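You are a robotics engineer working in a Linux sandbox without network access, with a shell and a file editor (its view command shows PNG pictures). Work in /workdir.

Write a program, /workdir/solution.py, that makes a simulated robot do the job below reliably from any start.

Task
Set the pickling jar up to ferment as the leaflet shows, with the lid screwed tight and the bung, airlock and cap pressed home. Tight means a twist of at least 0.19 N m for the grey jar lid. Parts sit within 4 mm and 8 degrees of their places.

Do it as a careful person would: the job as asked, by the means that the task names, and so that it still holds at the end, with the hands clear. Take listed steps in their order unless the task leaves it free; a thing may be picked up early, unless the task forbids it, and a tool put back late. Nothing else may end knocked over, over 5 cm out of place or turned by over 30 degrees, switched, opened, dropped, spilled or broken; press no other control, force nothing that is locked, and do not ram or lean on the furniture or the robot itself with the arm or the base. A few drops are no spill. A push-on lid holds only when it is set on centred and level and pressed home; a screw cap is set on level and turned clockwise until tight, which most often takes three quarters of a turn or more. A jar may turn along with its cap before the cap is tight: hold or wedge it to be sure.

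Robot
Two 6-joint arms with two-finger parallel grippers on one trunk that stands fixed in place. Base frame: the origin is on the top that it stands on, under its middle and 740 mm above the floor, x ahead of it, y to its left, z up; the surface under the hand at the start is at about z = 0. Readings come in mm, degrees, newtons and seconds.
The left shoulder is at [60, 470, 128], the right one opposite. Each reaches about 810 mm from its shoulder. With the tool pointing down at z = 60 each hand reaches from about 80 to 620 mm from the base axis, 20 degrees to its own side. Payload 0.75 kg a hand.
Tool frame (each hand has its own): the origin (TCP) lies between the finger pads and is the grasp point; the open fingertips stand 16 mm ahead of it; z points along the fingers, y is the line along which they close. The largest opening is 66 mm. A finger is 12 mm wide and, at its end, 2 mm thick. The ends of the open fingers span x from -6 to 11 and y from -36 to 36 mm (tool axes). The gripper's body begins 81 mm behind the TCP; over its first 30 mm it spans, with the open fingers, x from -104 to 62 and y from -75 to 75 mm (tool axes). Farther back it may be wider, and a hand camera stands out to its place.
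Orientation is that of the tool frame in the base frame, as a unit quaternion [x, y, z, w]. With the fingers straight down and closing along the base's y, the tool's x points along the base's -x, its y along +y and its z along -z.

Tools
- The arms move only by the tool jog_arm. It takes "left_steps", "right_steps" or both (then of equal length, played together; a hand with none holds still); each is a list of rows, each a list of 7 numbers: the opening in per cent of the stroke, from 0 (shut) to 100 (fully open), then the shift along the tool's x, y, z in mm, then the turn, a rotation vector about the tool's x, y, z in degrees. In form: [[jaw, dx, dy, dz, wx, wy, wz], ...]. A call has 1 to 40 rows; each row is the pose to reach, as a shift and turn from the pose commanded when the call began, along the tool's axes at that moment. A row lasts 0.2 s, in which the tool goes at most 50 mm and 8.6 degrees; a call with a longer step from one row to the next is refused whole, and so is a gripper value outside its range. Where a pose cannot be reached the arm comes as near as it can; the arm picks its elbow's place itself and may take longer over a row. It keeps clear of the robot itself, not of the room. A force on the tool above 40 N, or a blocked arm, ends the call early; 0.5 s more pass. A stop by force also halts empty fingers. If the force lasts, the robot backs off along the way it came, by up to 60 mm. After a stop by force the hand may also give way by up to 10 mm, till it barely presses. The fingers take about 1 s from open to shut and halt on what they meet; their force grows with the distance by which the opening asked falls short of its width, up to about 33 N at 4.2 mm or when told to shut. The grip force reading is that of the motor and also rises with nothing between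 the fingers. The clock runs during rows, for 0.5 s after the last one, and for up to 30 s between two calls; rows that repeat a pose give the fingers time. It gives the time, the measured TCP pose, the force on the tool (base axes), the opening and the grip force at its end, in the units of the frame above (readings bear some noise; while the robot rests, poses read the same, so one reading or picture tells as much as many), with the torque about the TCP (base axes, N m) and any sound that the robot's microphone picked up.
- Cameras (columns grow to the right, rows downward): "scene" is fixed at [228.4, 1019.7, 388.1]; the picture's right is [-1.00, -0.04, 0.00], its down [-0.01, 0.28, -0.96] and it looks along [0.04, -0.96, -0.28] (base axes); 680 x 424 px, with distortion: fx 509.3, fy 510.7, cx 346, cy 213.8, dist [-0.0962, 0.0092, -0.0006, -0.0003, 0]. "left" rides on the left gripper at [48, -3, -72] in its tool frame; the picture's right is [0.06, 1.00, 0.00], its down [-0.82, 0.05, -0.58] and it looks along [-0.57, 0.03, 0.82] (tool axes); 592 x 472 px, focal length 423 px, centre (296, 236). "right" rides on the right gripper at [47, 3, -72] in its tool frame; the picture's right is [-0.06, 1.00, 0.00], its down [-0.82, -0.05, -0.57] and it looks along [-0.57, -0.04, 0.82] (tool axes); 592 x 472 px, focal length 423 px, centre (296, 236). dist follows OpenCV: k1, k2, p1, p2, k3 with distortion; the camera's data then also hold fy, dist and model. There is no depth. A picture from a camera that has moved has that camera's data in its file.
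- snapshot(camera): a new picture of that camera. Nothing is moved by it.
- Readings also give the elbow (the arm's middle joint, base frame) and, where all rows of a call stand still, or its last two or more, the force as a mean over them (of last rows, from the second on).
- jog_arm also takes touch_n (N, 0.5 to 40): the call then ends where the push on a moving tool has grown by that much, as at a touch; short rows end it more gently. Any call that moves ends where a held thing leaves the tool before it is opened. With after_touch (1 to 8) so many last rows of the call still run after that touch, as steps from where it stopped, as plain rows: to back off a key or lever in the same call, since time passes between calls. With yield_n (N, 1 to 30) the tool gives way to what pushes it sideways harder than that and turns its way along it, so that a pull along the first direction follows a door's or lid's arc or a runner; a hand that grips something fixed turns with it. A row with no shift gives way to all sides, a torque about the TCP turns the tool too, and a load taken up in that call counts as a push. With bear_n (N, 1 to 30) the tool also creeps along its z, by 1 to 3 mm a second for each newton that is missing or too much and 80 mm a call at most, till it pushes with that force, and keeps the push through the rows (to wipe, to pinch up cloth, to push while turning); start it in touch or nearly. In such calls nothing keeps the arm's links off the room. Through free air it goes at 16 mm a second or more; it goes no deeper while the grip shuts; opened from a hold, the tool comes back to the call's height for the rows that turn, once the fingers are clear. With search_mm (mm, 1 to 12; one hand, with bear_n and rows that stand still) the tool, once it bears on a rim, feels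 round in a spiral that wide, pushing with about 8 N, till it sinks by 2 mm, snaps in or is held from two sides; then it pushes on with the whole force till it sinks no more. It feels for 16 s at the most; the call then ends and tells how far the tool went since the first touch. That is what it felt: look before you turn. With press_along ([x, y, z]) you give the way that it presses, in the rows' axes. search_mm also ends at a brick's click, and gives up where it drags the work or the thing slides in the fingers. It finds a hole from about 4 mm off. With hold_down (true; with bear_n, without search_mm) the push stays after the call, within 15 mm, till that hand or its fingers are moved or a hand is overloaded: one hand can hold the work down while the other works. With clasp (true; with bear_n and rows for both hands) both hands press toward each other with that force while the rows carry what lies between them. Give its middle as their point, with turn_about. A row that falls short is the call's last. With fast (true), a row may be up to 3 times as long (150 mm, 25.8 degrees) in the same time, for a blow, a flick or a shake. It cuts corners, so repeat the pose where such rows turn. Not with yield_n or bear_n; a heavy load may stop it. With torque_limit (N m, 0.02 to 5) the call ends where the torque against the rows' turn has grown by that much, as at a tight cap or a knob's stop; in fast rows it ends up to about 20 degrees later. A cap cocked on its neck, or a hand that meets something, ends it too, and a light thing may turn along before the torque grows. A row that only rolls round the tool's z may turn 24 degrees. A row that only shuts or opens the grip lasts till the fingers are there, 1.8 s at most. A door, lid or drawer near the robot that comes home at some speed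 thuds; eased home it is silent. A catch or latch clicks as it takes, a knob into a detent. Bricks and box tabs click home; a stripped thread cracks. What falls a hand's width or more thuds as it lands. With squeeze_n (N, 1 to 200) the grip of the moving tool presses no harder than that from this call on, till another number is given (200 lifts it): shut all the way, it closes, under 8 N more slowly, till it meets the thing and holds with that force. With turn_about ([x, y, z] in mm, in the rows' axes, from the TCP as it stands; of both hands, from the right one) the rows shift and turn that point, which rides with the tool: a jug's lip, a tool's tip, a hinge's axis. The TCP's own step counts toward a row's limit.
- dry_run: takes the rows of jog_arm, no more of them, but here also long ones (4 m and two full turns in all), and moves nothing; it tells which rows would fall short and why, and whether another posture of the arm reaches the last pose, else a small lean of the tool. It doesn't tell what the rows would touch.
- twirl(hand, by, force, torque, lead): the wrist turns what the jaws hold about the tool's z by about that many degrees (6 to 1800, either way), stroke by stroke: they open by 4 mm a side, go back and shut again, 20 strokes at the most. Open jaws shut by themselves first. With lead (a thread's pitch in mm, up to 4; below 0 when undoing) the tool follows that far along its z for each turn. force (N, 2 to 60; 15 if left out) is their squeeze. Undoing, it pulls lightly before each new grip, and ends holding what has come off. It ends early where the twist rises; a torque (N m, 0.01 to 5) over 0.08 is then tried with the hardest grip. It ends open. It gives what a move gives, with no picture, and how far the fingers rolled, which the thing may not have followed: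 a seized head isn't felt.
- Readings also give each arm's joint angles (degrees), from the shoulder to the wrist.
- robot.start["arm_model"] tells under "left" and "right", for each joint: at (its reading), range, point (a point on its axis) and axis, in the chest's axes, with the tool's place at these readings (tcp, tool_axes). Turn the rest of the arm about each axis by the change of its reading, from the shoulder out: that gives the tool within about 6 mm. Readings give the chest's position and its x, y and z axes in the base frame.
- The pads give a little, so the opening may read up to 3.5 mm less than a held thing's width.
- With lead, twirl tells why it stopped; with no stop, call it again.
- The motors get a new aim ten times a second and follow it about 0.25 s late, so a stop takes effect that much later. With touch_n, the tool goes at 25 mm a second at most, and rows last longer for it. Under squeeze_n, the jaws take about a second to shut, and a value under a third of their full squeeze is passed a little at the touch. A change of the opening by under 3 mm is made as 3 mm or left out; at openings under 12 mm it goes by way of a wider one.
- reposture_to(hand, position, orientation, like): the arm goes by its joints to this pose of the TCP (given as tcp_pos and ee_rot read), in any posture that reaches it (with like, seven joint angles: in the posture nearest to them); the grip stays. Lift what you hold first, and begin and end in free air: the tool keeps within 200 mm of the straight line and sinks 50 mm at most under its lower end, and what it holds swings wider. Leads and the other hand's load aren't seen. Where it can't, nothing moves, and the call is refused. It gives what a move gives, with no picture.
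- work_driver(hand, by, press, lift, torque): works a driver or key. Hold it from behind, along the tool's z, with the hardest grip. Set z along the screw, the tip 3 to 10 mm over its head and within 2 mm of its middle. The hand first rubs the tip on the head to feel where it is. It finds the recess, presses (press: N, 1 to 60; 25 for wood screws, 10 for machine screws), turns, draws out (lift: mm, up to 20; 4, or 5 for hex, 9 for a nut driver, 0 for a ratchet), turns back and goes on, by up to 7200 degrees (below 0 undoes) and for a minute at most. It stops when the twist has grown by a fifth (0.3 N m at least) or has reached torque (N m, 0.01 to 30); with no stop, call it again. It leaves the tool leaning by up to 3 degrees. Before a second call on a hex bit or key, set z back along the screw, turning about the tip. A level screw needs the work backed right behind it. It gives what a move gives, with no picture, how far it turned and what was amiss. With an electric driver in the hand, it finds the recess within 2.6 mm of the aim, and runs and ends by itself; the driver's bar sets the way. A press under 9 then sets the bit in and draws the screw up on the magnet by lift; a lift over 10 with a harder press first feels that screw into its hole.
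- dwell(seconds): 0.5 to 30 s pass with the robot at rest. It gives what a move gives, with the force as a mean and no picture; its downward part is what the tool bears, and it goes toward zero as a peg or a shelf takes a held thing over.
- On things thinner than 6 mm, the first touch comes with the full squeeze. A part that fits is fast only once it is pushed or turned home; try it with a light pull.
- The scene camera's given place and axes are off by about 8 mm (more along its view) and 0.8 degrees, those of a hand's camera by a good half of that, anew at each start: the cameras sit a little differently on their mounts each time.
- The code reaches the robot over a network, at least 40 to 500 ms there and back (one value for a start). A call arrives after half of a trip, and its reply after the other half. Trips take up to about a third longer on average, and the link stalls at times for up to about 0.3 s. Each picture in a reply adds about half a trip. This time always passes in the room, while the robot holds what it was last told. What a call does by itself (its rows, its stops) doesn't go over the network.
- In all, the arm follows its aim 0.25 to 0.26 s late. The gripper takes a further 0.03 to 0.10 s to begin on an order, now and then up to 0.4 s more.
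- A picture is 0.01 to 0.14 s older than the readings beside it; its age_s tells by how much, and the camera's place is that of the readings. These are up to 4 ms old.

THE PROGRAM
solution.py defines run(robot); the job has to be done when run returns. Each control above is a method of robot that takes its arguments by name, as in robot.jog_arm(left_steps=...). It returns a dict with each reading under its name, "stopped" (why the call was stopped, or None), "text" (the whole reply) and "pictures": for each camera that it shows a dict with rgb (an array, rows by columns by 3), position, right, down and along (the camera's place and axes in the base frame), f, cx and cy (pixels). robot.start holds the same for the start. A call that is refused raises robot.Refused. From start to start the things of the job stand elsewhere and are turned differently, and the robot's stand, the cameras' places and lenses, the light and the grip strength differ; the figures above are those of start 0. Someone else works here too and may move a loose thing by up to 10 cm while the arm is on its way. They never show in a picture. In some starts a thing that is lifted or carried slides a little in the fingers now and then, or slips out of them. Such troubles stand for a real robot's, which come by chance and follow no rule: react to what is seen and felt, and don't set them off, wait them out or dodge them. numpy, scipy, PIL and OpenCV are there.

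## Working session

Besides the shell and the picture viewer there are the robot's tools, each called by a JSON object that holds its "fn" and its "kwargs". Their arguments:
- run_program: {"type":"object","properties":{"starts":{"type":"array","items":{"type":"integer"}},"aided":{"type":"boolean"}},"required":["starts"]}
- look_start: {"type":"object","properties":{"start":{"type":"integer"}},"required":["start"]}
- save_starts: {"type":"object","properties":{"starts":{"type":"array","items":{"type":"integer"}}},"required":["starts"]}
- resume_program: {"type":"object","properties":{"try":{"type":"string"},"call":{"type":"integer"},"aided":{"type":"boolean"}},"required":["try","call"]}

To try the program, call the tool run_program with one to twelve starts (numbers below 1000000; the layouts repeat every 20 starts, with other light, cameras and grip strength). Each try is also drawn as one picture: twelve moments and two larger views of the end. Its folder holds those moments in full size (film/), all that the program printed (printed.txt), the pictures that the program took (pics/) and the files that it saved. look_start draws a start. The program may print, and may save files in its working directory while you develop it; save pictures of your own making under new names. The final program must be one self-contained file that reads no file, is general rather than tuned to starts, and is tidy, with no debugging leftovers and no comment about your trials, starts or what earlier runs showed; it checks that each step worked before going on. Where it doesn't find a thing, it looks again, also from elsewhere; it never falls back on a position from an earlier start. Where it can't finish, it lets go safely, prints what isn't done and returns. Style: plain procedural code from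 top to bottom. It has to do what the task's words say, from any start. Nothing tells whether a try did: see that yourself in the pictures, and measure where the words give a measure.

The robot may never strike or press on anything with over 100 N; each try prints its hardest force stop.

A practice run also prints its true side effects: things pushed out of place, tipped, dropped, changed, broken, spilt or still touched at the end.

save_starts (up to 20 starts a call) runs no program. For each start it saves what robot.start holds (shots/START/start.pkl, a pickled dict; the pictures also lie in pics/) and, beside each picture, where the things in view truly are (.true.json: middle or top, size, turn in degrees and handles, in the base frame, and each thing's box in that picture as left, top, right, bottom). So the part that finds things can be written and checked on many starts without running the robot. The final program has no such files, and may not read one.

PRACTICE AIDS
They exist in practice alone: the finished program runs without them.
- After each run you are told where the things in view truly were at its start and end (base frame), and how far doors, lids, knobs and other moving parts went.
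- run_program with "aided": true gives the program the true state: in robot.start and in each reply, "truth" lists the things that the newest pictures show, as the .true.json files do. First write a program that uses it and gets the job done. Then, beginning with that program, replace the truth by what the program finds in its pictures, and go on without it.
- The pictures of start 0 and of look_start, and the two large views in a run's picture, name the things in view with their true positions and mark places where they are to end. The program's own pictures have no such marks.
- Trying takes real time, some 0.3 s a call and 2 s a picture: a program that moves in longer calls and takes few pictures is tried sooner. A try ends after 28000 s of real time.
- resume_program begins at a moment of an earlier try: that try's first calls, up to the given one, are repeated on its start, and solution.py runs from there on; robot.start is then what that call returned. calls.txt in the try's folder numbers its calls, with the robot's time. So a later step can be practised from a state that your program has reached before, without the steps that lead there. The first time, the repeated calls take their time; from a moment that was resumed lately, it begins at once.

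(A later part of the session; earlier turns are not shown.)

{"fn": "look_start", "kwargs": {"start": 3}}

```text
clock: 0.0
left_tcp_pos: [345.6, 79.4, 247.0]
left_ee_rot: [0.001, 1.0, 0.006, -0.004]
left_contact_force: [0.1, 0.2, 0.0]
left_ft_torque: [0.0, 0.0, 0.01]
left_opening: 65.9
left_gripper_force: 0.0
left_joint angles: [53.8, 29.6, 0.0, 43.5, 0.0, 107.8, 53.7]
left_elbow: [178.0, 309.1, 359.1]
right_tcp_pos: [314.9, -162.0, 248.7]
right_ee_rot: [0.0, 1.0, -0.005, -0.004]
right_contact_force: [0.6, -0.4, 0.0]
right_ft_torque: [0.01, -0.02, -0.01]
right_opening: 65.9
right_gripper_force: 0.0
right_joint angles: [50.4, 8.6, 0.0, 75.2, 0.0, 97.0, 50.3]
right_elbow: [126.1, -390.1, 415.8]
chest position: [-0.1, -0.1, 128.0]
chest axes: [[1.0, 0.0004, 0.0], [-0.0004, 1.0, 0.0], [0.0, 0.0, 1.0]]
pictures: runs/002_start3/pics/000_scene.png, runs/002_start3/pics/000_right.png, runs/002_start3/pics/000_left.png
```

```bash
cd /workdir; cat > solution.py <<'E'
import numpy as np, pickle
from scipy.spatial.transform import Rotation as Rot

def pose(r,h): return np.array(r[h+'_tcp_pos'],float), Rot.from_quat(r[h+'_ee_rot'])
DOWN=Rot.from_quat([0,1,0,0])
def run(robot):
    st={'r':robot.start}
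    cmd={h:pose(robot.start,h) for h in('left','right')}
    def go(h,p,R,jaw=100,**k):
        p0,R0=cmd[h]
        d=R0.inv().apply(np.array(p)-p0); w=(R0.inv()*R).as_rotvec(degrees=True)
        n=int(max(1,np.ceil(np.linalg.norm(d)/30),np.ceil(np.linalg.norm(w)/7)))
        rows=[[jaw,*(d*i/n),*(w*i/n)] for i in range(1,n+1)]
        r=robot.jog_arm(**{h+'_steps':rows},**k)
        cmd[h]=(np.array(p,float),R)
        pm,Rm=pose(r,h)
        print('go',h,np.round(p,1),'err',np.round(pm-p,1),np.round((Rm*R.inv()).as_rotvec(degrees=True),1),r['stopped'],list(r.get('pictures',{})))
        st['r']=r
        return r
    R=Rot.from_euler('y',-25,degrees=True)*DOWN
    r=go('left',[400,320,260],R)
    print(r['text']); print({k:type(v) for k,v in r.items()})
    s=robot.snapshot(camera='left'); print(s['text']); print(list(s))
    for y in (210,320,430):
        for x,z in ((470,270),(430,170)):
            go('left',[x,y,z],R); robot.snapshot(camera='left')
    go('left',[330,260,275],DOWN)
    print(robot.dry_run(left_steps=[[100,0,0,0,0,0,0],[100,0,-300,0,0,0,0],[100,0,-600,0,0,0,0]])['text'])
    print(robot.dwell(seconds=0.5)['text'])
    print([a for a in dir(robot) if not a.startswith('_')])
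E
```

```text
(no output)
```

{"fn": "run_program", "kwargs": {"starts": [0], "aided": true}}

```text
start 0: the program ran to its end; ended at 22 s after 17 calls; force stops 0; side effects: none; picture: runs/003_start0/film.png
truly, at the start (base frame, mm): pickling jar middle [193.0, -58.0, 63.0], turned -125.0 degrees; white press plate middle [176.0, 158.0, 18.0], turned 108.0 degrees; stoneware weight middle [184.0, 353.0, 8.0], turned 118.0 degrees; stoneware weight middle [385.0, 418.0, 8.0], turned 0.0 degrees; green batch collar middle [406.0, 259.0, 8.0], turned -139.0 degrees; blue float middle [359.0, 82.0, 17.0], turned -22.0 degrees; grey jar lid middle [514.0, -74.0, 25.0], turned -166.0 degrees; orange rubber bung middle [367.0, -273.0, 12.0], turned -130.0 degrees; clear airlock middle [307.0, 20.0, 18.0], turned -46.0 degrees; red airlock cap middle [265.0, -244.0, 8.0], turned -18.0 degrees; leaflet middle [630.0, 323.0, 133.0], turned -94.0 degrees
truly, at the end (base frame, mm): pickling jar middle [193.0, -58.0, 63.0], turned -125.0 degrees; white press plate middle [176.0, 158.0, 18.0], turned 108.0 degrees; stoneware weight middle [184.0, 353.0, 8.0], turned 118.0 degrees; stoneware weight middle [385.0, 418.0, 8.0], turned 0.0 degrees; green batch collar middle [406.0, 259.0, 8.0], turned -139.0 degrees; blue float middle [359.0, 82.0, 17.0], turned -22.0 degrees; grey jar lid middle [514.0, -74.0, 25.0], turned -166.0 degrees; orange rubber bung middle [367.0, -273.0, 12.0], turned -130.0 degrees; clear airlock middle [307.0, 20.0, 18.0], turned -46.0 degrees; red airlock cap middle [265.0, -244.0, 8.0], turned -18.0 degrees; leaflet middle [630.0, 323.0, 133.0], turned -94.0 degrees
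2, -313.9, 376.9]
left joints allow a turn about the tool's z of: [200.0, -140.0]
chest position: [0.1, -0.2, 127.7]
chest axes: [[1.0, 0.0, 0.0], [0.0, 1.0, 0.0], [0.0, 0.0, 1.0]]
{'stopped': <class 'NoneType'>, 'text': <class 'str'>, 'clock': <class 'float'>, 'left_tcp_pos': <class 'list'>, 'left_ee_rot': <class 'list'>, 'left_contact_force': <class 'list'>, 'left_ft_torque': <class 'list'>, 'left_opening': <class 'float'>, 'left_gripper_force': <class 'float'>, 'left_joint angles': <class 'list'>, 'left_elbow': <class 'list'>, 'right_tcp_pos': <class 'list'>, 'right_ee_rot': <class 'list'>, 'right_contact_force': <class 'list'>, 'right_ft_torque': <class 'list'>, 'right_opening': <class 'float'>, 'right_gripper_force': <class 'float'>, 'right_joint angles': <class 'list'>, 'right_elbow': <class 'list'>, "left joints allow a turn about the tool's z of": <class 'list'>, 'chest position': <class 'list'>, 'chest axes': <class 'list'>, 'truth': <class 'list'>, 'pictures': <class 'dict'>}
taken
['stopped', 'text', 'taken', 'truth', 'pictures']
go left [470 210 270] err [-2.6  2.8  1.2] [-0.1  0.  -0.4] None []
go left [430 210 170] err [ 1.8  0.  -8.1] [0.8 1.1 0.3] None []
go left [470 320 270] err [  1.2  -2.2 -13.4] [ 0.4  1.6 -0. ] None []
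go left [430 320 170] err [ 1.8 -1.3 -5.9] [0.1 1.  0.2] None []
go left [470 430 270] err [-2.  -0.2 -3.1] [-0.6  0.2  0.1] None []
go left [430 430 170] err [ 1.9 -0.6 -4.7] [-0.6  1.   0.1] None []
go left [330 260 275] err [-1.6  4.1  0.4] [-0.1 -0.3 -0.2] None []
left hand would fall short: row 2, 3 (row 2: joint 5 at its end (1 is at the shoulder); short by 95.0 mm and 0.0 degrees; no clear posture reaches the last pose from here)
clock: 21.8
left_tcp_pos: [328.6, 263.5, 275.9]
left_ee_rot: [0.002, 1.0, -0.002, 0.002]
left_contact_force: [-4.8, 3.2, -5.0]
left_mean force: [-4.51, 3.39, -4.77]
left_ft_torque: [-0.12, -0.15, 0.01]
left_opening: 66.1
left_gripper_force: 0.0
left_joint angles: [37.5, -3.5, 0.0, 84.9, 0.1, 98.3, 37.3]
left_elbow: [93.0, 445.0, 431.0]
right_tcp_pos: [282.3, -66.5, 270.9]
right_ee_rot: [-0.001, 1.0, -0.005, -0.004]
right_contact_force: [-1.2, -2.4, -0.7]
right_mean force: [-0.83, -1.74, -0.89]
right_ft_torque: [0.02, -0.06, 0.0]
right_opening: 66.1
right_gripper_force: 0.1
right_joint angles: [61.1, 24.5, 0.0, 47.2, 0.1, 109.1, 61.0]
right_elbow: [146.2, -314.0, 376.0]
chest position: [0.1, -0.2, 127.7]
chest axes: [[1.0, 0.0, 0.0], [0.0, 1.0, 0.0], [0.0, 0.0, 1.0]]
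['Refused', 'start']
```

```bash
cd /workdir; ls -R runs/003_start0; cat runs/003_start0/calls.txt; head -30 runs/003_start0/printed.txt; cat runs/003_start0/pics/00[1-3]*left.json; python3 -c "
from PIL import Image
import glob
fs=sorted(glob.glob('runs/003_start0/pics/*left.png'))[2:]
ims=[Image.open(f).rotate(180) for f in fs]
w,h=ims[0].size
M=Image.new('RGB',(w*3,h*2))
for i,im in enumerate(ims[:6]): M.paste(im,((i//2)*w,(i%2)*h))
M.save('tmp/a.png')"
```

```text
runs/003_start0:
calls.txt
film
film.png
pics
printed.txt
solution.py

runs/003_start0/film:
00_0s.png
01_0s.png
02_7s.png
03_7s.png
04_7s.png
05_12s.png
06_12s.png
07_17s.png
08_17s.png
09_17s.png
10_22s.png
11_22s.png

runs/003_start0/pics:
000_left.json
000_left.png
000_right.json
000_right.png
000_scene.json
000_scene.png
002_left.json
002_left.png
004_left.json
004_left.png
007_left.json
007_left.png
009_left.json
009_left.png
011_left.json
011_left.png
014_left.json
014_left.png
016_left.json
016_left.png
1 1.6 s jog_arm
2 2.0 s snapshot
3 4.2 s jog_arm
4 4.6 s snapshot
5 6.5 s jog_arm
6 7.0 s snapshot
7 9.2 s jog_arm
8 9.7 s snapshot
9 11.5 s jog_arm
10 12.0 s snapshot
11 14.3 s jog_arm
12 14.7 s snapshot
13 16.6 s jog_arm
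14 17.1 s snapshot
15 19.9 s jog_arm
16 20.4 s dry_run
17 21.8 s dwell
go left [400 320 260] err [ 0.5 -1.3 -4. ] [-0.1  1.1 -0.1] None []
clock: 1.6
left_tcp_pos: [400.5, 318.7, 256.0]
left_ee_rot: [0.001, 0.978, -0.001, 0.207]
left_contact_force: [5.5, -3.4, 2.8]
left_ft_torque: [0.02, 0.12, 0.03]
left_opening: 66.1
left_gripper_force: 0.2
left_joint angles: [30.1, -11.1, 0.0, 100.2, -12.3, 70.4, 32.0]
left_elbow: [59.9, 470.0, 433.9]
right_tcp_pos: [282.2, -67.2, 269.6]
right_ee_rot: [-0.001, 1.0, -0.007, -0.004]
right_contact_force: [-3.7, -7.8, -6.4]
right_ft_torque: [0.09, -0.11, -0.01]
right_opening: 66.1
right_gripper_force: 0.1
right_joint angles: [61.1, 24.4, 0.0, 47.7, 0.1, 109.0, 61.0]
right_elbow: [146.2, -313.9, 376.9]
left joints allow a turn about the tool's z of: [200.0, -140.0]
chest position: [0.1, -0.2, 127.7]
chest axes: [[1.0, 0.0, 0.0], [0.0, 1.0, 0.0], [0.0, 0.0, 1.0]]
{'stopped': <class 'NoneType'>, 'text': <class 'str'>, 'clock': <class 'float'>, 'left_tcp_pos': <class 'list'>, 'left_ee_rot': <class 'list'>, 'left_contact_force': <class 'list'>, 'left_ft_torque': <class 'list'>, 'left_opening': <class 'float'>, 'left_gripper_force': <class 'float'>, 'left_joint angles': <class 'list'>, 'left_elbow': <class 'list'>, 'right_tcp_pos': <class 'list'>, 'right_ee_rot': <class 'list'>, 'right_contact_force': <class 'list'>, 'right_ft_torque': <class 'list'>, 'right_opening': <class 'float'>, 'right_gripper_force': <class 'float'>, 'right_joint angles': <class 'list'>, 'right_elbow': <class 'list'>, "left joints allow a turn about the tool's z of": <class 'list'>, 'chest position': <class 'list'>, 'chest axes': <class 'list'>, 'truth': <class 'list'>, 'pictures': <class 'dict'>}
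taken
['stopped', 'text', 'taken', 'truth', 'pictures']
go left [470 210 270] err [-2.6  2.8  1.2] [-0.1  0.  -0.4] None []
go left [430 210 170] err [ 1.8  0.  -8.1] [0.8 1.1 0.3] None []
go left [470 320 270] err [  1.2  -2.2 -13.4] [ 0.4  1.6 -0. ] None []
go left [430 320 170] err [ 1.8 -1.3 -5.9] [0.1 1.  0.2] None []
go left [470 430 270] err [-2.  -0.2 -3.1] [-0.6  0.2  0.1] None []
go left [430 430 170] err [ 1.9 -0.6 -4.7] [-0.6  1.   0.1] None []
{"position": [329.7, 316.4, 302.0], "right": [-0.052, 0.9983, -0.0266], "down": [0.5103, 0.0494, 0.8586], "along": [0.8585, 0.031, -0.5119], "f": 423.1, "cx": 296.0, "cy": 236.0, "age_s": 0.093}
```

View /workdir/tmp/a.png

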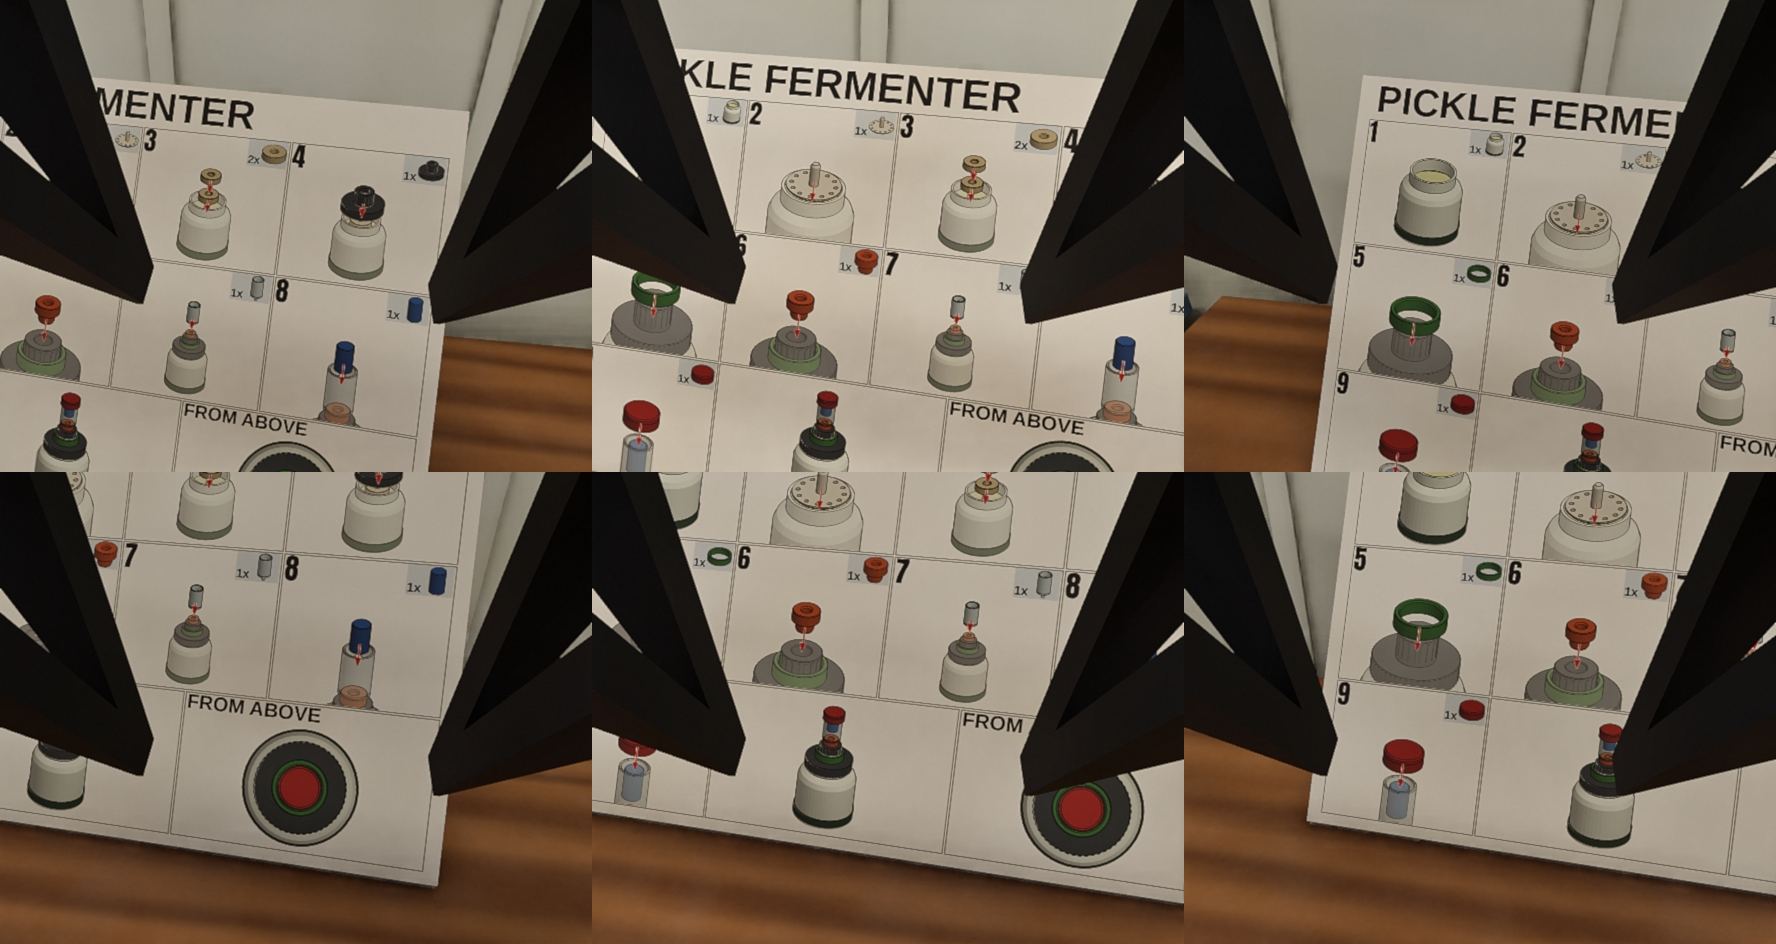

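```bash
cd /workdir; python3 -c "
from PIL import Image
im=Image.open('tmp/a.png')
M=Image.new('RGB',(1800,1100))
M.paste(im.crop((740,100,1080,260)).resize((1020,480),Image.BICUBIC),(0,0))
M.paste(im.crop((1350,120,1500,260)).resize((450,420),Image.BICUBIC),(1030,0))
M.paste(im.crop((720,590,1020,840)).resize((750,625),Image.BICUBIC),(0,480))
M.paste(im.crop((1330,580,1680,860)).resize((780,625),Image.BICUBIC),(760,480))
M.paste(im.crop((300,600,400,720)).resize((300,360),Image.BICUBIC),(1490,0))
M.save('tmp/b.png')"
```

```text
(no output)
```

View /workdir/tmp/b.png

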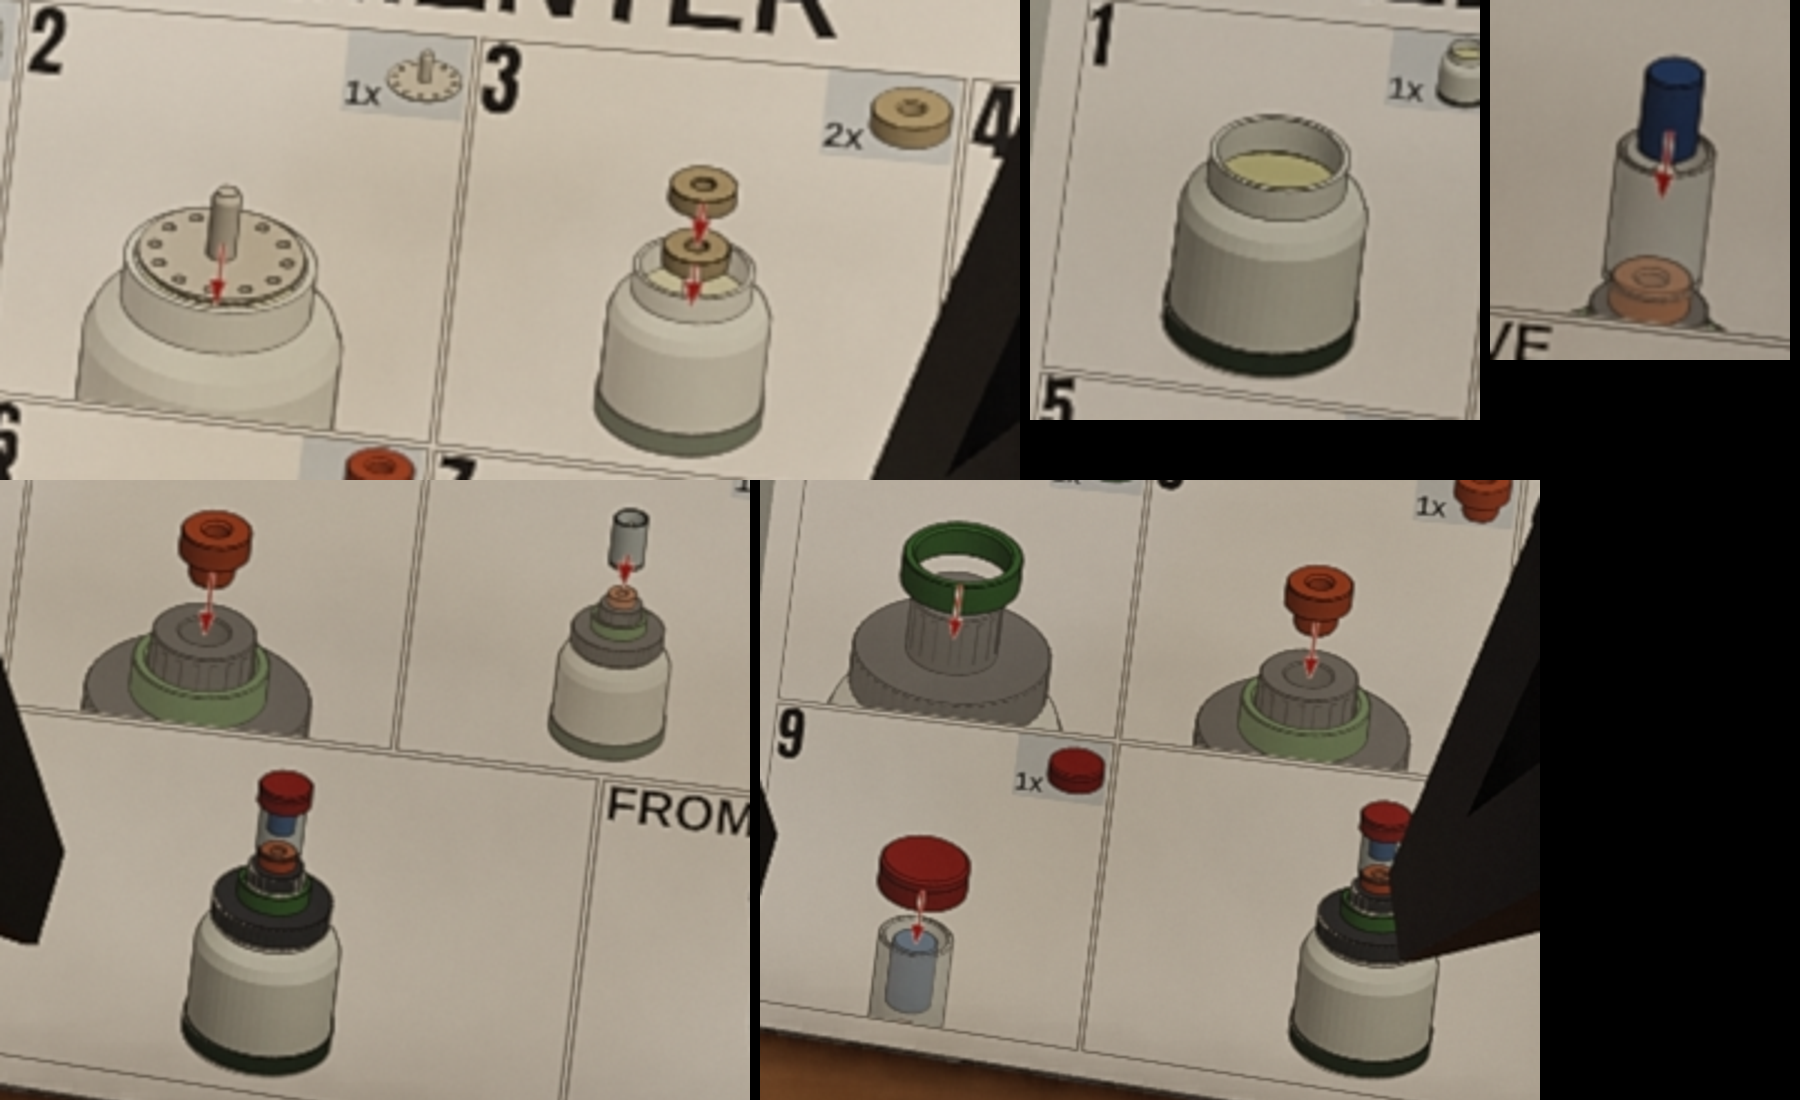

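View /workdir/runs/003_start0/film.png

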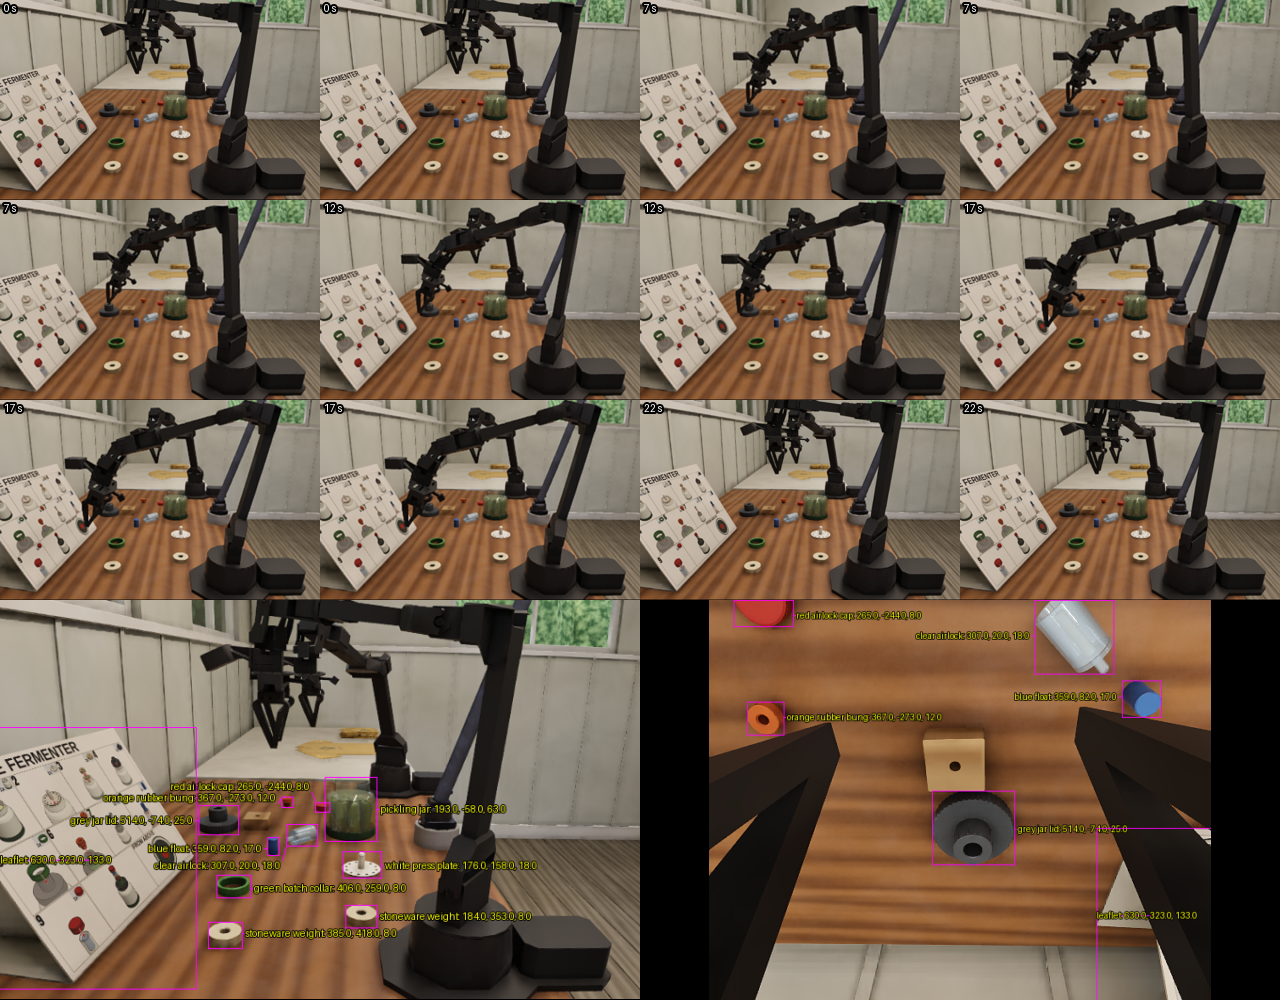

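```bash
cd /workdir; df -h . /tmp | cat; mkdir -p dev; cat > dev/kin.py <<'E'
import numpy as np, pickle
from scipy.spatial.transform import Rotation as Rot
def rv(v): return Rot.from_rotvec(v,degrees=True).as_matrix()
def logR(R): return Rot.from_matrix(R).as_rotvec(degrees=True)
J6=[0,1,3,4,5,6]
def zero_model(start,h):
    m=start['arm_model'][h]
    pts=[np.array(m['point'][j],float) for j in J6]; ax=[np.array(m['axis'][j],float) for j in J6]
    at=[m['at'][j] for j in J6]
    return pts,ax,at,np.array(m['tcp']),np.array(m['tool_axes']).T
def fk_model(M,q):
    pts,ax,at,tcp,Rt=M
    R=np.eye(3);t=np.zeros(3);P=[];A=[]
    for j in range(6):
        P.append(R@pts[j]+t);A.append(R@ax[j])
        Rj=rv(ax[j]/np.linalg.norm(ax[j])*(q[j]-at[j]))
        t=t+R@(pts[j]-Rj@pts[j]);R=R@Rj
    return R@tcp+t,R@Rt,np.array(P),np.array(A)
if __name__=='__main__':
    np.set_printoptions(precision=2,suppress=True,linewidth=200)
    for i in (0,1,10):
        s=pickle.load(open(f'/workdir/shots/{i}/start.pkl','rb'))
        for h in('left','right'):
            p,R,P,A=fk_model(zero_model(s,h),np.zeros(6))
            print(i,h,p,R.ravel(),'\n',P.ravel(),'\n',A.ravel())
            c=s['pictures'][h]; Rt=Rot.from_quat(s[h+'_ee_rot']).as_matrix()
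            print('   cam',Rt.T@(c['position']-s[h+'_tcp_pos']),(Rt.T@np.array([c['right'],c['down'],c['along']]).T).T.ravel(),c['f'])
    for i in range(20):
        s=pickle.load(open(f'/workdir/shots/{i}/start.pkl','rb'))
        for h in('left','right'):
            c=s['pictures'][h]; Rt=Rot.from_quat(s[h+'_ee_rot']).as_matrix()
            print(i,h,'cam',Rt.T@(c['position']-s[h+'_tcp_pos']),Rt.T@c['along'],c['f'],c['cx'],c['cy'],c.get('dist'),c['rgb'].shape)
E
python3 dev/kin.py
```

```text
Filesystem      Size  Used Avail Use% Mounted on
/dev/vda        252G  1.5G   80G   2% /
/dev/vda        252G  1.5G   80G   2% /
0 left [119.57 470.02 799.78] [ 1.  0. -0. -0.  1. -0.  0.  0.  1.] 
 [ 60.   470.   -48.    60.   470.     0.   119.56 470.06 300.07 119.61 470.05 500.08 119.63 469.98 600.07 119.62 470.03 704.78] 
 [ 0.  0. -1. -0.  1.  0. -0.  1.  0. -0. -0. -1. -0.  1.  0. -0.  0. -1.]
   cam [ 46.08  -2.62 -71.96] [ 0.06  1.    0.   -0.82  0.05 -0.58 -0.57  0.03  0.82] 423.1
0 right [ 119.39 -470.    799.76] [ 1. -0. -0.  0.  1. -0.  0. -0.  1.] 
 [  60.   -470.    -48.     60.   -470.      0.    119.49 -470.01  300.05  119.57 -470.    500.05  119.5  -470.02  600.04  119.48 -469.99  704.85] 
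 [ 0.  0.  1. -0.  1.  0. -0.  1.  0. -0. -0.  1. -0.  1.  0. -0. -0.  1.]
   cam [ 47.93   3.43 -72.16] [-0.06  1.    0.   -0.82 -0.05 -0.57 -0.57 -0.04  0.82] 423.1
1 left [119.44 470.03 799.84] [ 1.  0. -0. -0.  1. -0.  0.  0.  1.] 
 [ 60.   470.   -48.    60.   470.    -0.   119.55 469.95 300.01 119.49 470.05 500.   119.46 469.99 600.03 119.47 470.02 704.84] 
 [ 0.  0. -1.  0.  1.  0.  0.  1.  0.  0.  0. -1.  0.  1.  0.  0.  0. -1.]
   cam [ 48.32  -3.08 -71.95] [ 0.06  1.    0.   -0.82  0.05 -0.58 -0.57  0.03  0.82] 423.1
1 right [ 119.42 -469.95  799.69] [ 1. -0. -0.  0.  1.  0.  0. -0.  1.] 
 [  60.   -470.    -48.     60.   -470.      0.    119.57 -469.95  300.01  119.5  -470.01  500.04  119.55 -469.96  599.97  119.58 -470.    704.68] 
 [ 0.  0.  1.  0.  1.  0.  0.  1. -0. -0.  0.  1.  0.  1.  0. -0.  0.  1.]
   cam [ 46.93   2.82 -71.84] [-0.06  1.    0.   -0.82 -0.05 -0.57 -0.57 -0.04  0.82] 423.1
10 left [119.58 470.02 799.82] [ 1.  0. -0. -0.  1.  0.  0. -0.  1.] 
 [ 60.   470.   -48.    60.   470.     0.   119.55 470.01 300.04 119.58 469.95 500.02 119.62 470.02 600.11 119.71 469.96 704.82] 
 [ 0.  0. -1.  0.  1.  0.  0.  1.  0. -0. -0. -1.  0.  1. -0. -0. -0. -1.]
   cam [ 47.16  -3.74 -72.13] [ 0.06  1.    0.   -0.82  0.05 -0.57 -0.57  0.03  0.82] 423.1
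10 right [ 119.45 -470.02  799.89] [ 1. -0. -0.  0.  1. -0.  0.  0.  1.] 
 [  60.   -470.    -48.     60.   -470.      0.    119.55 -470.01  300.02  119.54 -469.98  500.08  119.53 -470.01  600.08  119.55 -470.    704.88] 
 [ 0.  0.  1.  0.  1.  0.  0.  1.  0.  0.  0.  1. -0.  1.  0.  0. -0.  1.]
   cam [ 47.52   3.41 -71.83] [-0.06  1.   -0.   -0.82 -0.05 -0.57 -0.57 -0.03  0.82] 423.1
0 left cam [ 46.08  -2.62 -71.96] [-0.57  0.03  0.82] 423.1 296.0 236.0 None (472, 592, 3)
0 right cam [ 47.93   3.43 -72.16] [-0.57 -0.04  0.82] 423.1 296.0 236.0 None (472, 592, 3)
1 left cam [ 48.32  -3.08 -71.95] [-0.57  0.03  0.82] 423.1 296.0 236.0 None (472, 592, 3)
1 right cam [ 46.93   2.82 -71.84] [-0.57 -0.04  0.82] 423.1 296.0 236.0 None (472, 592, 3)
2 left cam [ 46.47  -3.26 -71.85] [-0.57  0.03  0.82] 423.1 296.0 236.0 None (472, 592, 3)
2 right cam [ 47.73   3.84 -71.97] [-0.57 -0.03  0.82] 423.1 296.0 236.0 None (472, 592, 3)
3 left cam [ 46.17  -3.12 -72.08] [-0.57  0.04  0.82] 423.1 296.0 236.0 None (472, 592, 3)
3 right cam [ 47.88   3.68 -71.86] [-0.57 -0.03  0.82] 423.1 296.0 236.0 None (472, 592, 3)
4 left cam [ 48.08  -3.38 -71.86] [-0.57  0.03  0.82] 423.1 296.0 236.0 None (472, 592, 3)
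4 right cam [ 47.12   3.22 -71.65] [-0.57 -0.04  0.82] 423.1 296.0 236.0 None (472, 592, 3)
5 left cam [ 46.78  -2.02 -72.15] [-0.57  0.03  0.82] 423.1 296.0 236.0 None (472, 592, 3)
5 right cam [ 47.87   2.68 -71.75] [-0.57 -0.04  0.82] 423.1 296.0 236.0 None (472, 592, 3)
6 left cam [ 48.31  -3.68 -71.76] [-0.58  0.03  0.82] 423.1 296.0 236.0 None (472, 592, 3)
6 right cam [ 47.28   2.68 -71.85] [-0.57 -0.04  0.82] 423.1 296.0 236.0 None (472, 592, 3)
7 left cam [ 48.43  -3.11 -71.92] [-0.57  0.03  0.82] 423.1 296.0 236.0 None (472, 592, 3)
7 right cam [ 46.87   2.51 -72.05] [-0.57 -0.04  0.82] 423.1 296.0 236.0 None (472, 592, 3)
8 left cam [ 47.63  -3.77 -71.84] [-0.57  0.03  0.82] 423.1 296.0 236.0 None (472, 592, 3)
8 right cam [ 46.77   3.13 -71.87] [-0.57 -0.04  0.82] 423.1 296.0 236.0 None (472, 592, 3)
9 left cam [ 46.58  -3.52 -72.16] [-0.58  0.04  0.82] 423.1 296.0 236.0 None (472, 592, 3)
9 right cam [ 47.63   3.53 -72.16] [-0.57 -0.03  0.82] 423.1 296.0 236.0 None (472, 592, 3)
10 left cam [ 47.16  -3.74 -72.13] [-0.57  0.03  0.82] 423.1 296.0 236.0 None (472, 592, 3)
10 right cam [ 47.52   3.41 -71.83] [-0.57 -0.03  0.82] 423.1 296.0 236.0 None (472, 592, 3)
11 left cam [ 48.83  -2.62 -72.03] [-0.58  0.04  0.82] 423.1 296.0 236.0 None (472, 592, 3)
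11 right cam [ 47.19   2.48 -71.94] [-0.58 -0.04  0.82] 423.1 296.0 236.0 None (472, 592, 3)
12 left cam [ 46.43  -2.68 -71.85] [-0.57  0.03  0.82] 423.1 296.0 236.0 None (472, 592, 3)
12 right cam [ 48.13   3.24 -71.76] [-0.57 -0.03  0.82] 423.1 296.0 236.0 None (472, 592, 3)
13 left cam [ 46.63  -2.98 -71.95] [-0.57  0.03  0.82] 423.1 296.0 236.0 None (472, 592, 3)
13 right cam [ 48.08   3.38 -71.95] [-0.57 -0.04  0.82] 423.1 296.0 236.0 None (472, 592, 3)
14 left cam [ 46.87  -2.42 -72.05] [-0.58  0.04  0.82] 423.1 296.0 236.0 None (472, 592, 3)
14 right cam [ 47.97   3.17 -72.25] [-0.57 -0.03  0.82] 423.1 296.0 236.0 None (472, 592, 3)
15 left cam [ 46.73  -2.57 -71.64] [-0.57  0.03  0.82] 423.1 296.0 236.0 None (472, 592, 3)
15 right cam [ 48.07   3.19 -71.97] [-0.57 -0.03  0.82] 423.1 296.0 236.0 None (472, 592, 3)
16 left cam [ 46.57  -2.38 -71.66] [-0.58  0.03  0.82] 423.1 296.0 236.0 None (472, 592, 3)
16 right cam [ 48.03   3.16 -72.03] [-0.57 -0.04  0.82] 423.1 296.0 236.0 None (472, 592, 3)
17 left cam [ 46.53  -2.02 -72.04] [-0.57  0.03  0.82] 423.1 296.0 236.0 None (472, 592, 3)
17 right cam [ 48.13   2.97 -72.05] [-0.57 -0.03  0.82] 423.1 296.0 236.0 None (472, 592, 3)
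18 left cam [ 46.13  -3.22 -72.27] [-0.57  0.04  0.82] 423.1 296.0 236.0 None (472, 592, 3)
18 right cam [ 47.93   3.45 -72.22] [-0.57 -0.03  0.82] 423.1 296.0 236.0 None (472, 592, 3)
19 left cam [ 46.84  -2.   -72.11] [-0.57  0.04  0.82] 423.1 296.0 236.0 None (472, 592, 3)
19 right cam [ 48.1    2.91 -71.91] [-0.57 -0.03  0.82] 423.1 296.0 236.0 None (472, 592, 3)
```

```bash
cd /workdir; cat > dev/base0.py <<'E'
import numpy as np, pickle, cv2, time
from scipy.spatial.transform import Rotation as Rot
np.set_printoptions(precision=2,suppress=True,linewidth=200)
def rv(v): return Rot.from_rotvec(v,degrees=True).as_matrix()
def logR(R): return Rot.from_matrix(R).as_rotvec(degrees=True)
def Rz(a): return rv([0,0,a])
def Ry(a): return rv([0,a,0])
SH={'left':np.array([60,470,128.]),'right':np.array([60,-470,128.])}
SG={'left':np.array([-1,1,1,-1,1,-1.]),'right':np.ones(6)}
LINK=[np.zeros(3),np.array([59.55,0,300]),np.array([0,0,200.]),np.array([0,0,100.]),np.array([0,0,104.8]),np.array([0,0,95.])]
AX=np.array([[0,0,1],[0,1,0],[0,1,0],[0,0,1],[0,1,0],[0,0,1.]])
def fk(h,q,full=False):
    p=SH[h].copy();R=np.eye(3);P=[];A=[]
    for j in range(6):
        P.append(p);A.append(R@AX[j]);R=R@rv(AX[j]*q[j]);p=p+R@LINK[j]
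    return (p,R,np.array(P),np.array(A)) if full else (p,R)
def ik(h,p,R):
    W=p-199.8*R[:,2]-SH[h]; r=np.hypot(W[0],W[1]); D=np.hypot(r,W[2]); L1=np.hypot(59.55,300);a0=np.degrees(np.arctan2(59.55,300))
    if D>L1+300-1: return None
    q1=np.degrees(np.arctan2(W[1],W[0]))
    e=np.degrees(np.arccos((D*D-L1*L1-9e4)/(600*L1)))
    f1=np.degrees(np.arctan2(r,W[2])-np.arccos((D*D+L1*L1-9e4)/(2*D*L1)))
    q2=f1-a0;q3=e+a0
    M=(Rz(q1)@Ry(q2+q3)).T@R
    q5=np.degrees(np.arccos(M[2,2]));q4=np.degrees(np.arctan2(M[1,2],M[0,2]));q6=np.degrees(np.arctan2(M[2,1],-M[2,0]))
    return np.array([q1,q2,q3,q4,q5,q6])
def pose(r,h): return np.array(r[h+'_tcp_pos'],float), Rot.from_quat(r[h+'_ee_rot']).as_matrix()
def joints(r,h): return np.array(r[h+'_joint angles'])[[0,1,3,4,5,6]]*SG[h]
DOWN=Ry(180)
def tool(yaw,tilt=0): return Rz(yaw)@Ry(180-tilt)
class Log:
    def __init__(s,robot):
        s.robot=robot;s.log=[];s.start=robot.start;s.Refused=robot.Refused;s.add('start',{},robot.start)
    def add(s,n,k,r):
        e={a:b for a,b in r.items() if a!='pictures'}
        e['pictures']={c:{**{a:b for a,b in p.items() if a!='rgb'},'png':cv2.imencode('.png',p['rgb'][:,:,::-1])[1]} for c,p in r.get('pictures',{}).items()}
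        s.log.append(dict(call=n,args=k,reply=e))
    def __getattr__(s,n):
        def f(**k):
            r=getattr(s.robot,n)(**k);s.add(n,k,r);return r
        return f
    def note(s,**k): s.log[-1].update(k)
    def save(s): pickle.dump(s.log,open('log.pkl','wb'))
class Arm:
    def __init__(s,robot):
        s.robot=robot;s.r=robot.start;s.cmd={h:pose(robot.start,h) for h in SH};s.jaw={h:100 for h in SH}
    def go(s,h,p,R,jaw=None,step=30,hold=0,quiet=False,**k):
        if jaw is not None: s.jaw[h]=jaw
        p0,R0=s.cmd[h];p=np.array(p,float)
        d=R0.T@(p-p0); w=logR(R0.T@R)
        n=int(max(1,np.ceil(np.linalg.norm(d)/step),np.ceil(np.linalg.norm(w)/7)))
        rows=[[s.jaw[h],*(d*min(i,n)/n),*(w*min(i,n)/n)] for i in range(1,n+1+hold)]
        r=s.robot.jog_arm(**{h+'_steps':rows},**k)
        s.cmd[h]=(p,R); s.robot.note(hand=h,cmd=s.cmd[h])
        pm,Rm=pose(r,h)
        if not quiet or r['stopped']: print('go',h,p,'err',pm-p,logR(Rm@R.T),r['stopped'],r[h+'_contact_force'],r[h+'_opening'])
        s.r=r
        return r
E
cat > dev/exp1.py <<'E'
def run(robot):
    robot=Log(robot);A=Arm(robot);rng=np.random.default_rng(1)
    try:
        h='right'
        # single joint sweeps
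        q0=ik(h,np.array([280,-150,230.]),tool(20))
        A.go(h,*fk(h,q0))
        for j in range(6):
            for d in [0.3,0.6,0.9,1.2,1.5,1.8,2.1,2.4,2.1,1.8,1.5,1.2,.9,.6,.3,0,-.3,-.6,-.9,-1.2,3,-3,0]:
                q=q0.copy();q[j]+=d
                r=A.go(h,*fk(h,q),quiet=True,hold=1);robot.note(tag=('sweep',j,d))
        for i in range(60):
            p=np.array([rng.uniform(200,400),rng.uniform(-400,-100),rng.uniform(180,260)]);R=tool(rng.uniform(-20,90),rng.uniform(0,25))
            if i%3: 
                p=A.cmd[h][0]+rng.normal(0,6,3);R=A.cmd[h][1]
            if ik(h,p,R) is None: continue
            A.go(h,p,R,quiet=True,hold=1);robot.note(tag=('rand',i))
    finally: robot.save()
E
cat dev/base0.py dev/exp1.py > solution.py
```

```text
(no output)
```

{"fn": "run_program", "kwargs": {"starts": [0], "aided": true}}

```text
start 0: the program ran to its end; ended at 295 s after 199 calls; force stops 0; side effects: none; picture: runs/004_start0/film.png
truly, at the start (base frame, mm): pickling jar middle [193.0, -58.0, 63.0], turned -125.0 degrees; white press plate middle [176.0, 158.0, 18.0], turned 108.0 degrees; stoneware weight middle [184.0, 353.0, 8.0], turned 118.0 degrees; stoneware weight middle [385.0, 418.0, 8.0], turned 0.0 degrees; green batch collar middle [406.0, 259.0, 8.0], turned -139.0 degrees; blue float middle [359.0, 82.0, 17.0], turned -22.0 degrees; grey jar lid middle [514.0, -74.0, 25.0], turned -166.0 degrees; orange rubber bung middle [367.0, -273.0, 12.0], turned -130.0 degrees; clear airlock middle [307.0, 20.0, 18.0], turned -46.0 degrees; red airlock cap middle [265.0, -244.0, 8.0], turned -18.0 degrees; leaflet middle [630.0, 323.0, 133.0], turned -94.0 degrees
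truly, at the end (base frame, mm): pickling jar middle [193.0, -58.0, 63.0], turned -125.0 degrees; white press plate middle [176.0, 158.0, 18.0], turned 108.0 degrees; stoneware weight middle [184.0, 353.0, 8.0], turned 118.0 degrees; stoneware weight middle [385.0, 418.0, 8.0], turned 0.0 degrees; green batch collar middle [406.0, 259.0, 8.0], turned -139.0 degrees; blue float middle [359.0, 82.0, 17.0], turned -22.0 degrees; grey jar lid middle [514.0, -74.0, 25.0], turned -166.0 degrees; orange rubber bung middle [367.0, -273.0, 12.0], turned -130.0 degrees; clear airlock middle [307.0, 20.0, 18.0], turned -46.0 degrees; red airlock cap middle [265.0, -244.0, 8.0], turned -18.0 degrees; leaflet middle [630.0, 323.0, 133.0], turned -94.0 degrees
go right [ 280. -150.  230.] err [ 0.5  4.8 -4.1] [-0.66  0.46 -0.3 ] None [5.1, 7.5, 3.1] 66.1
```

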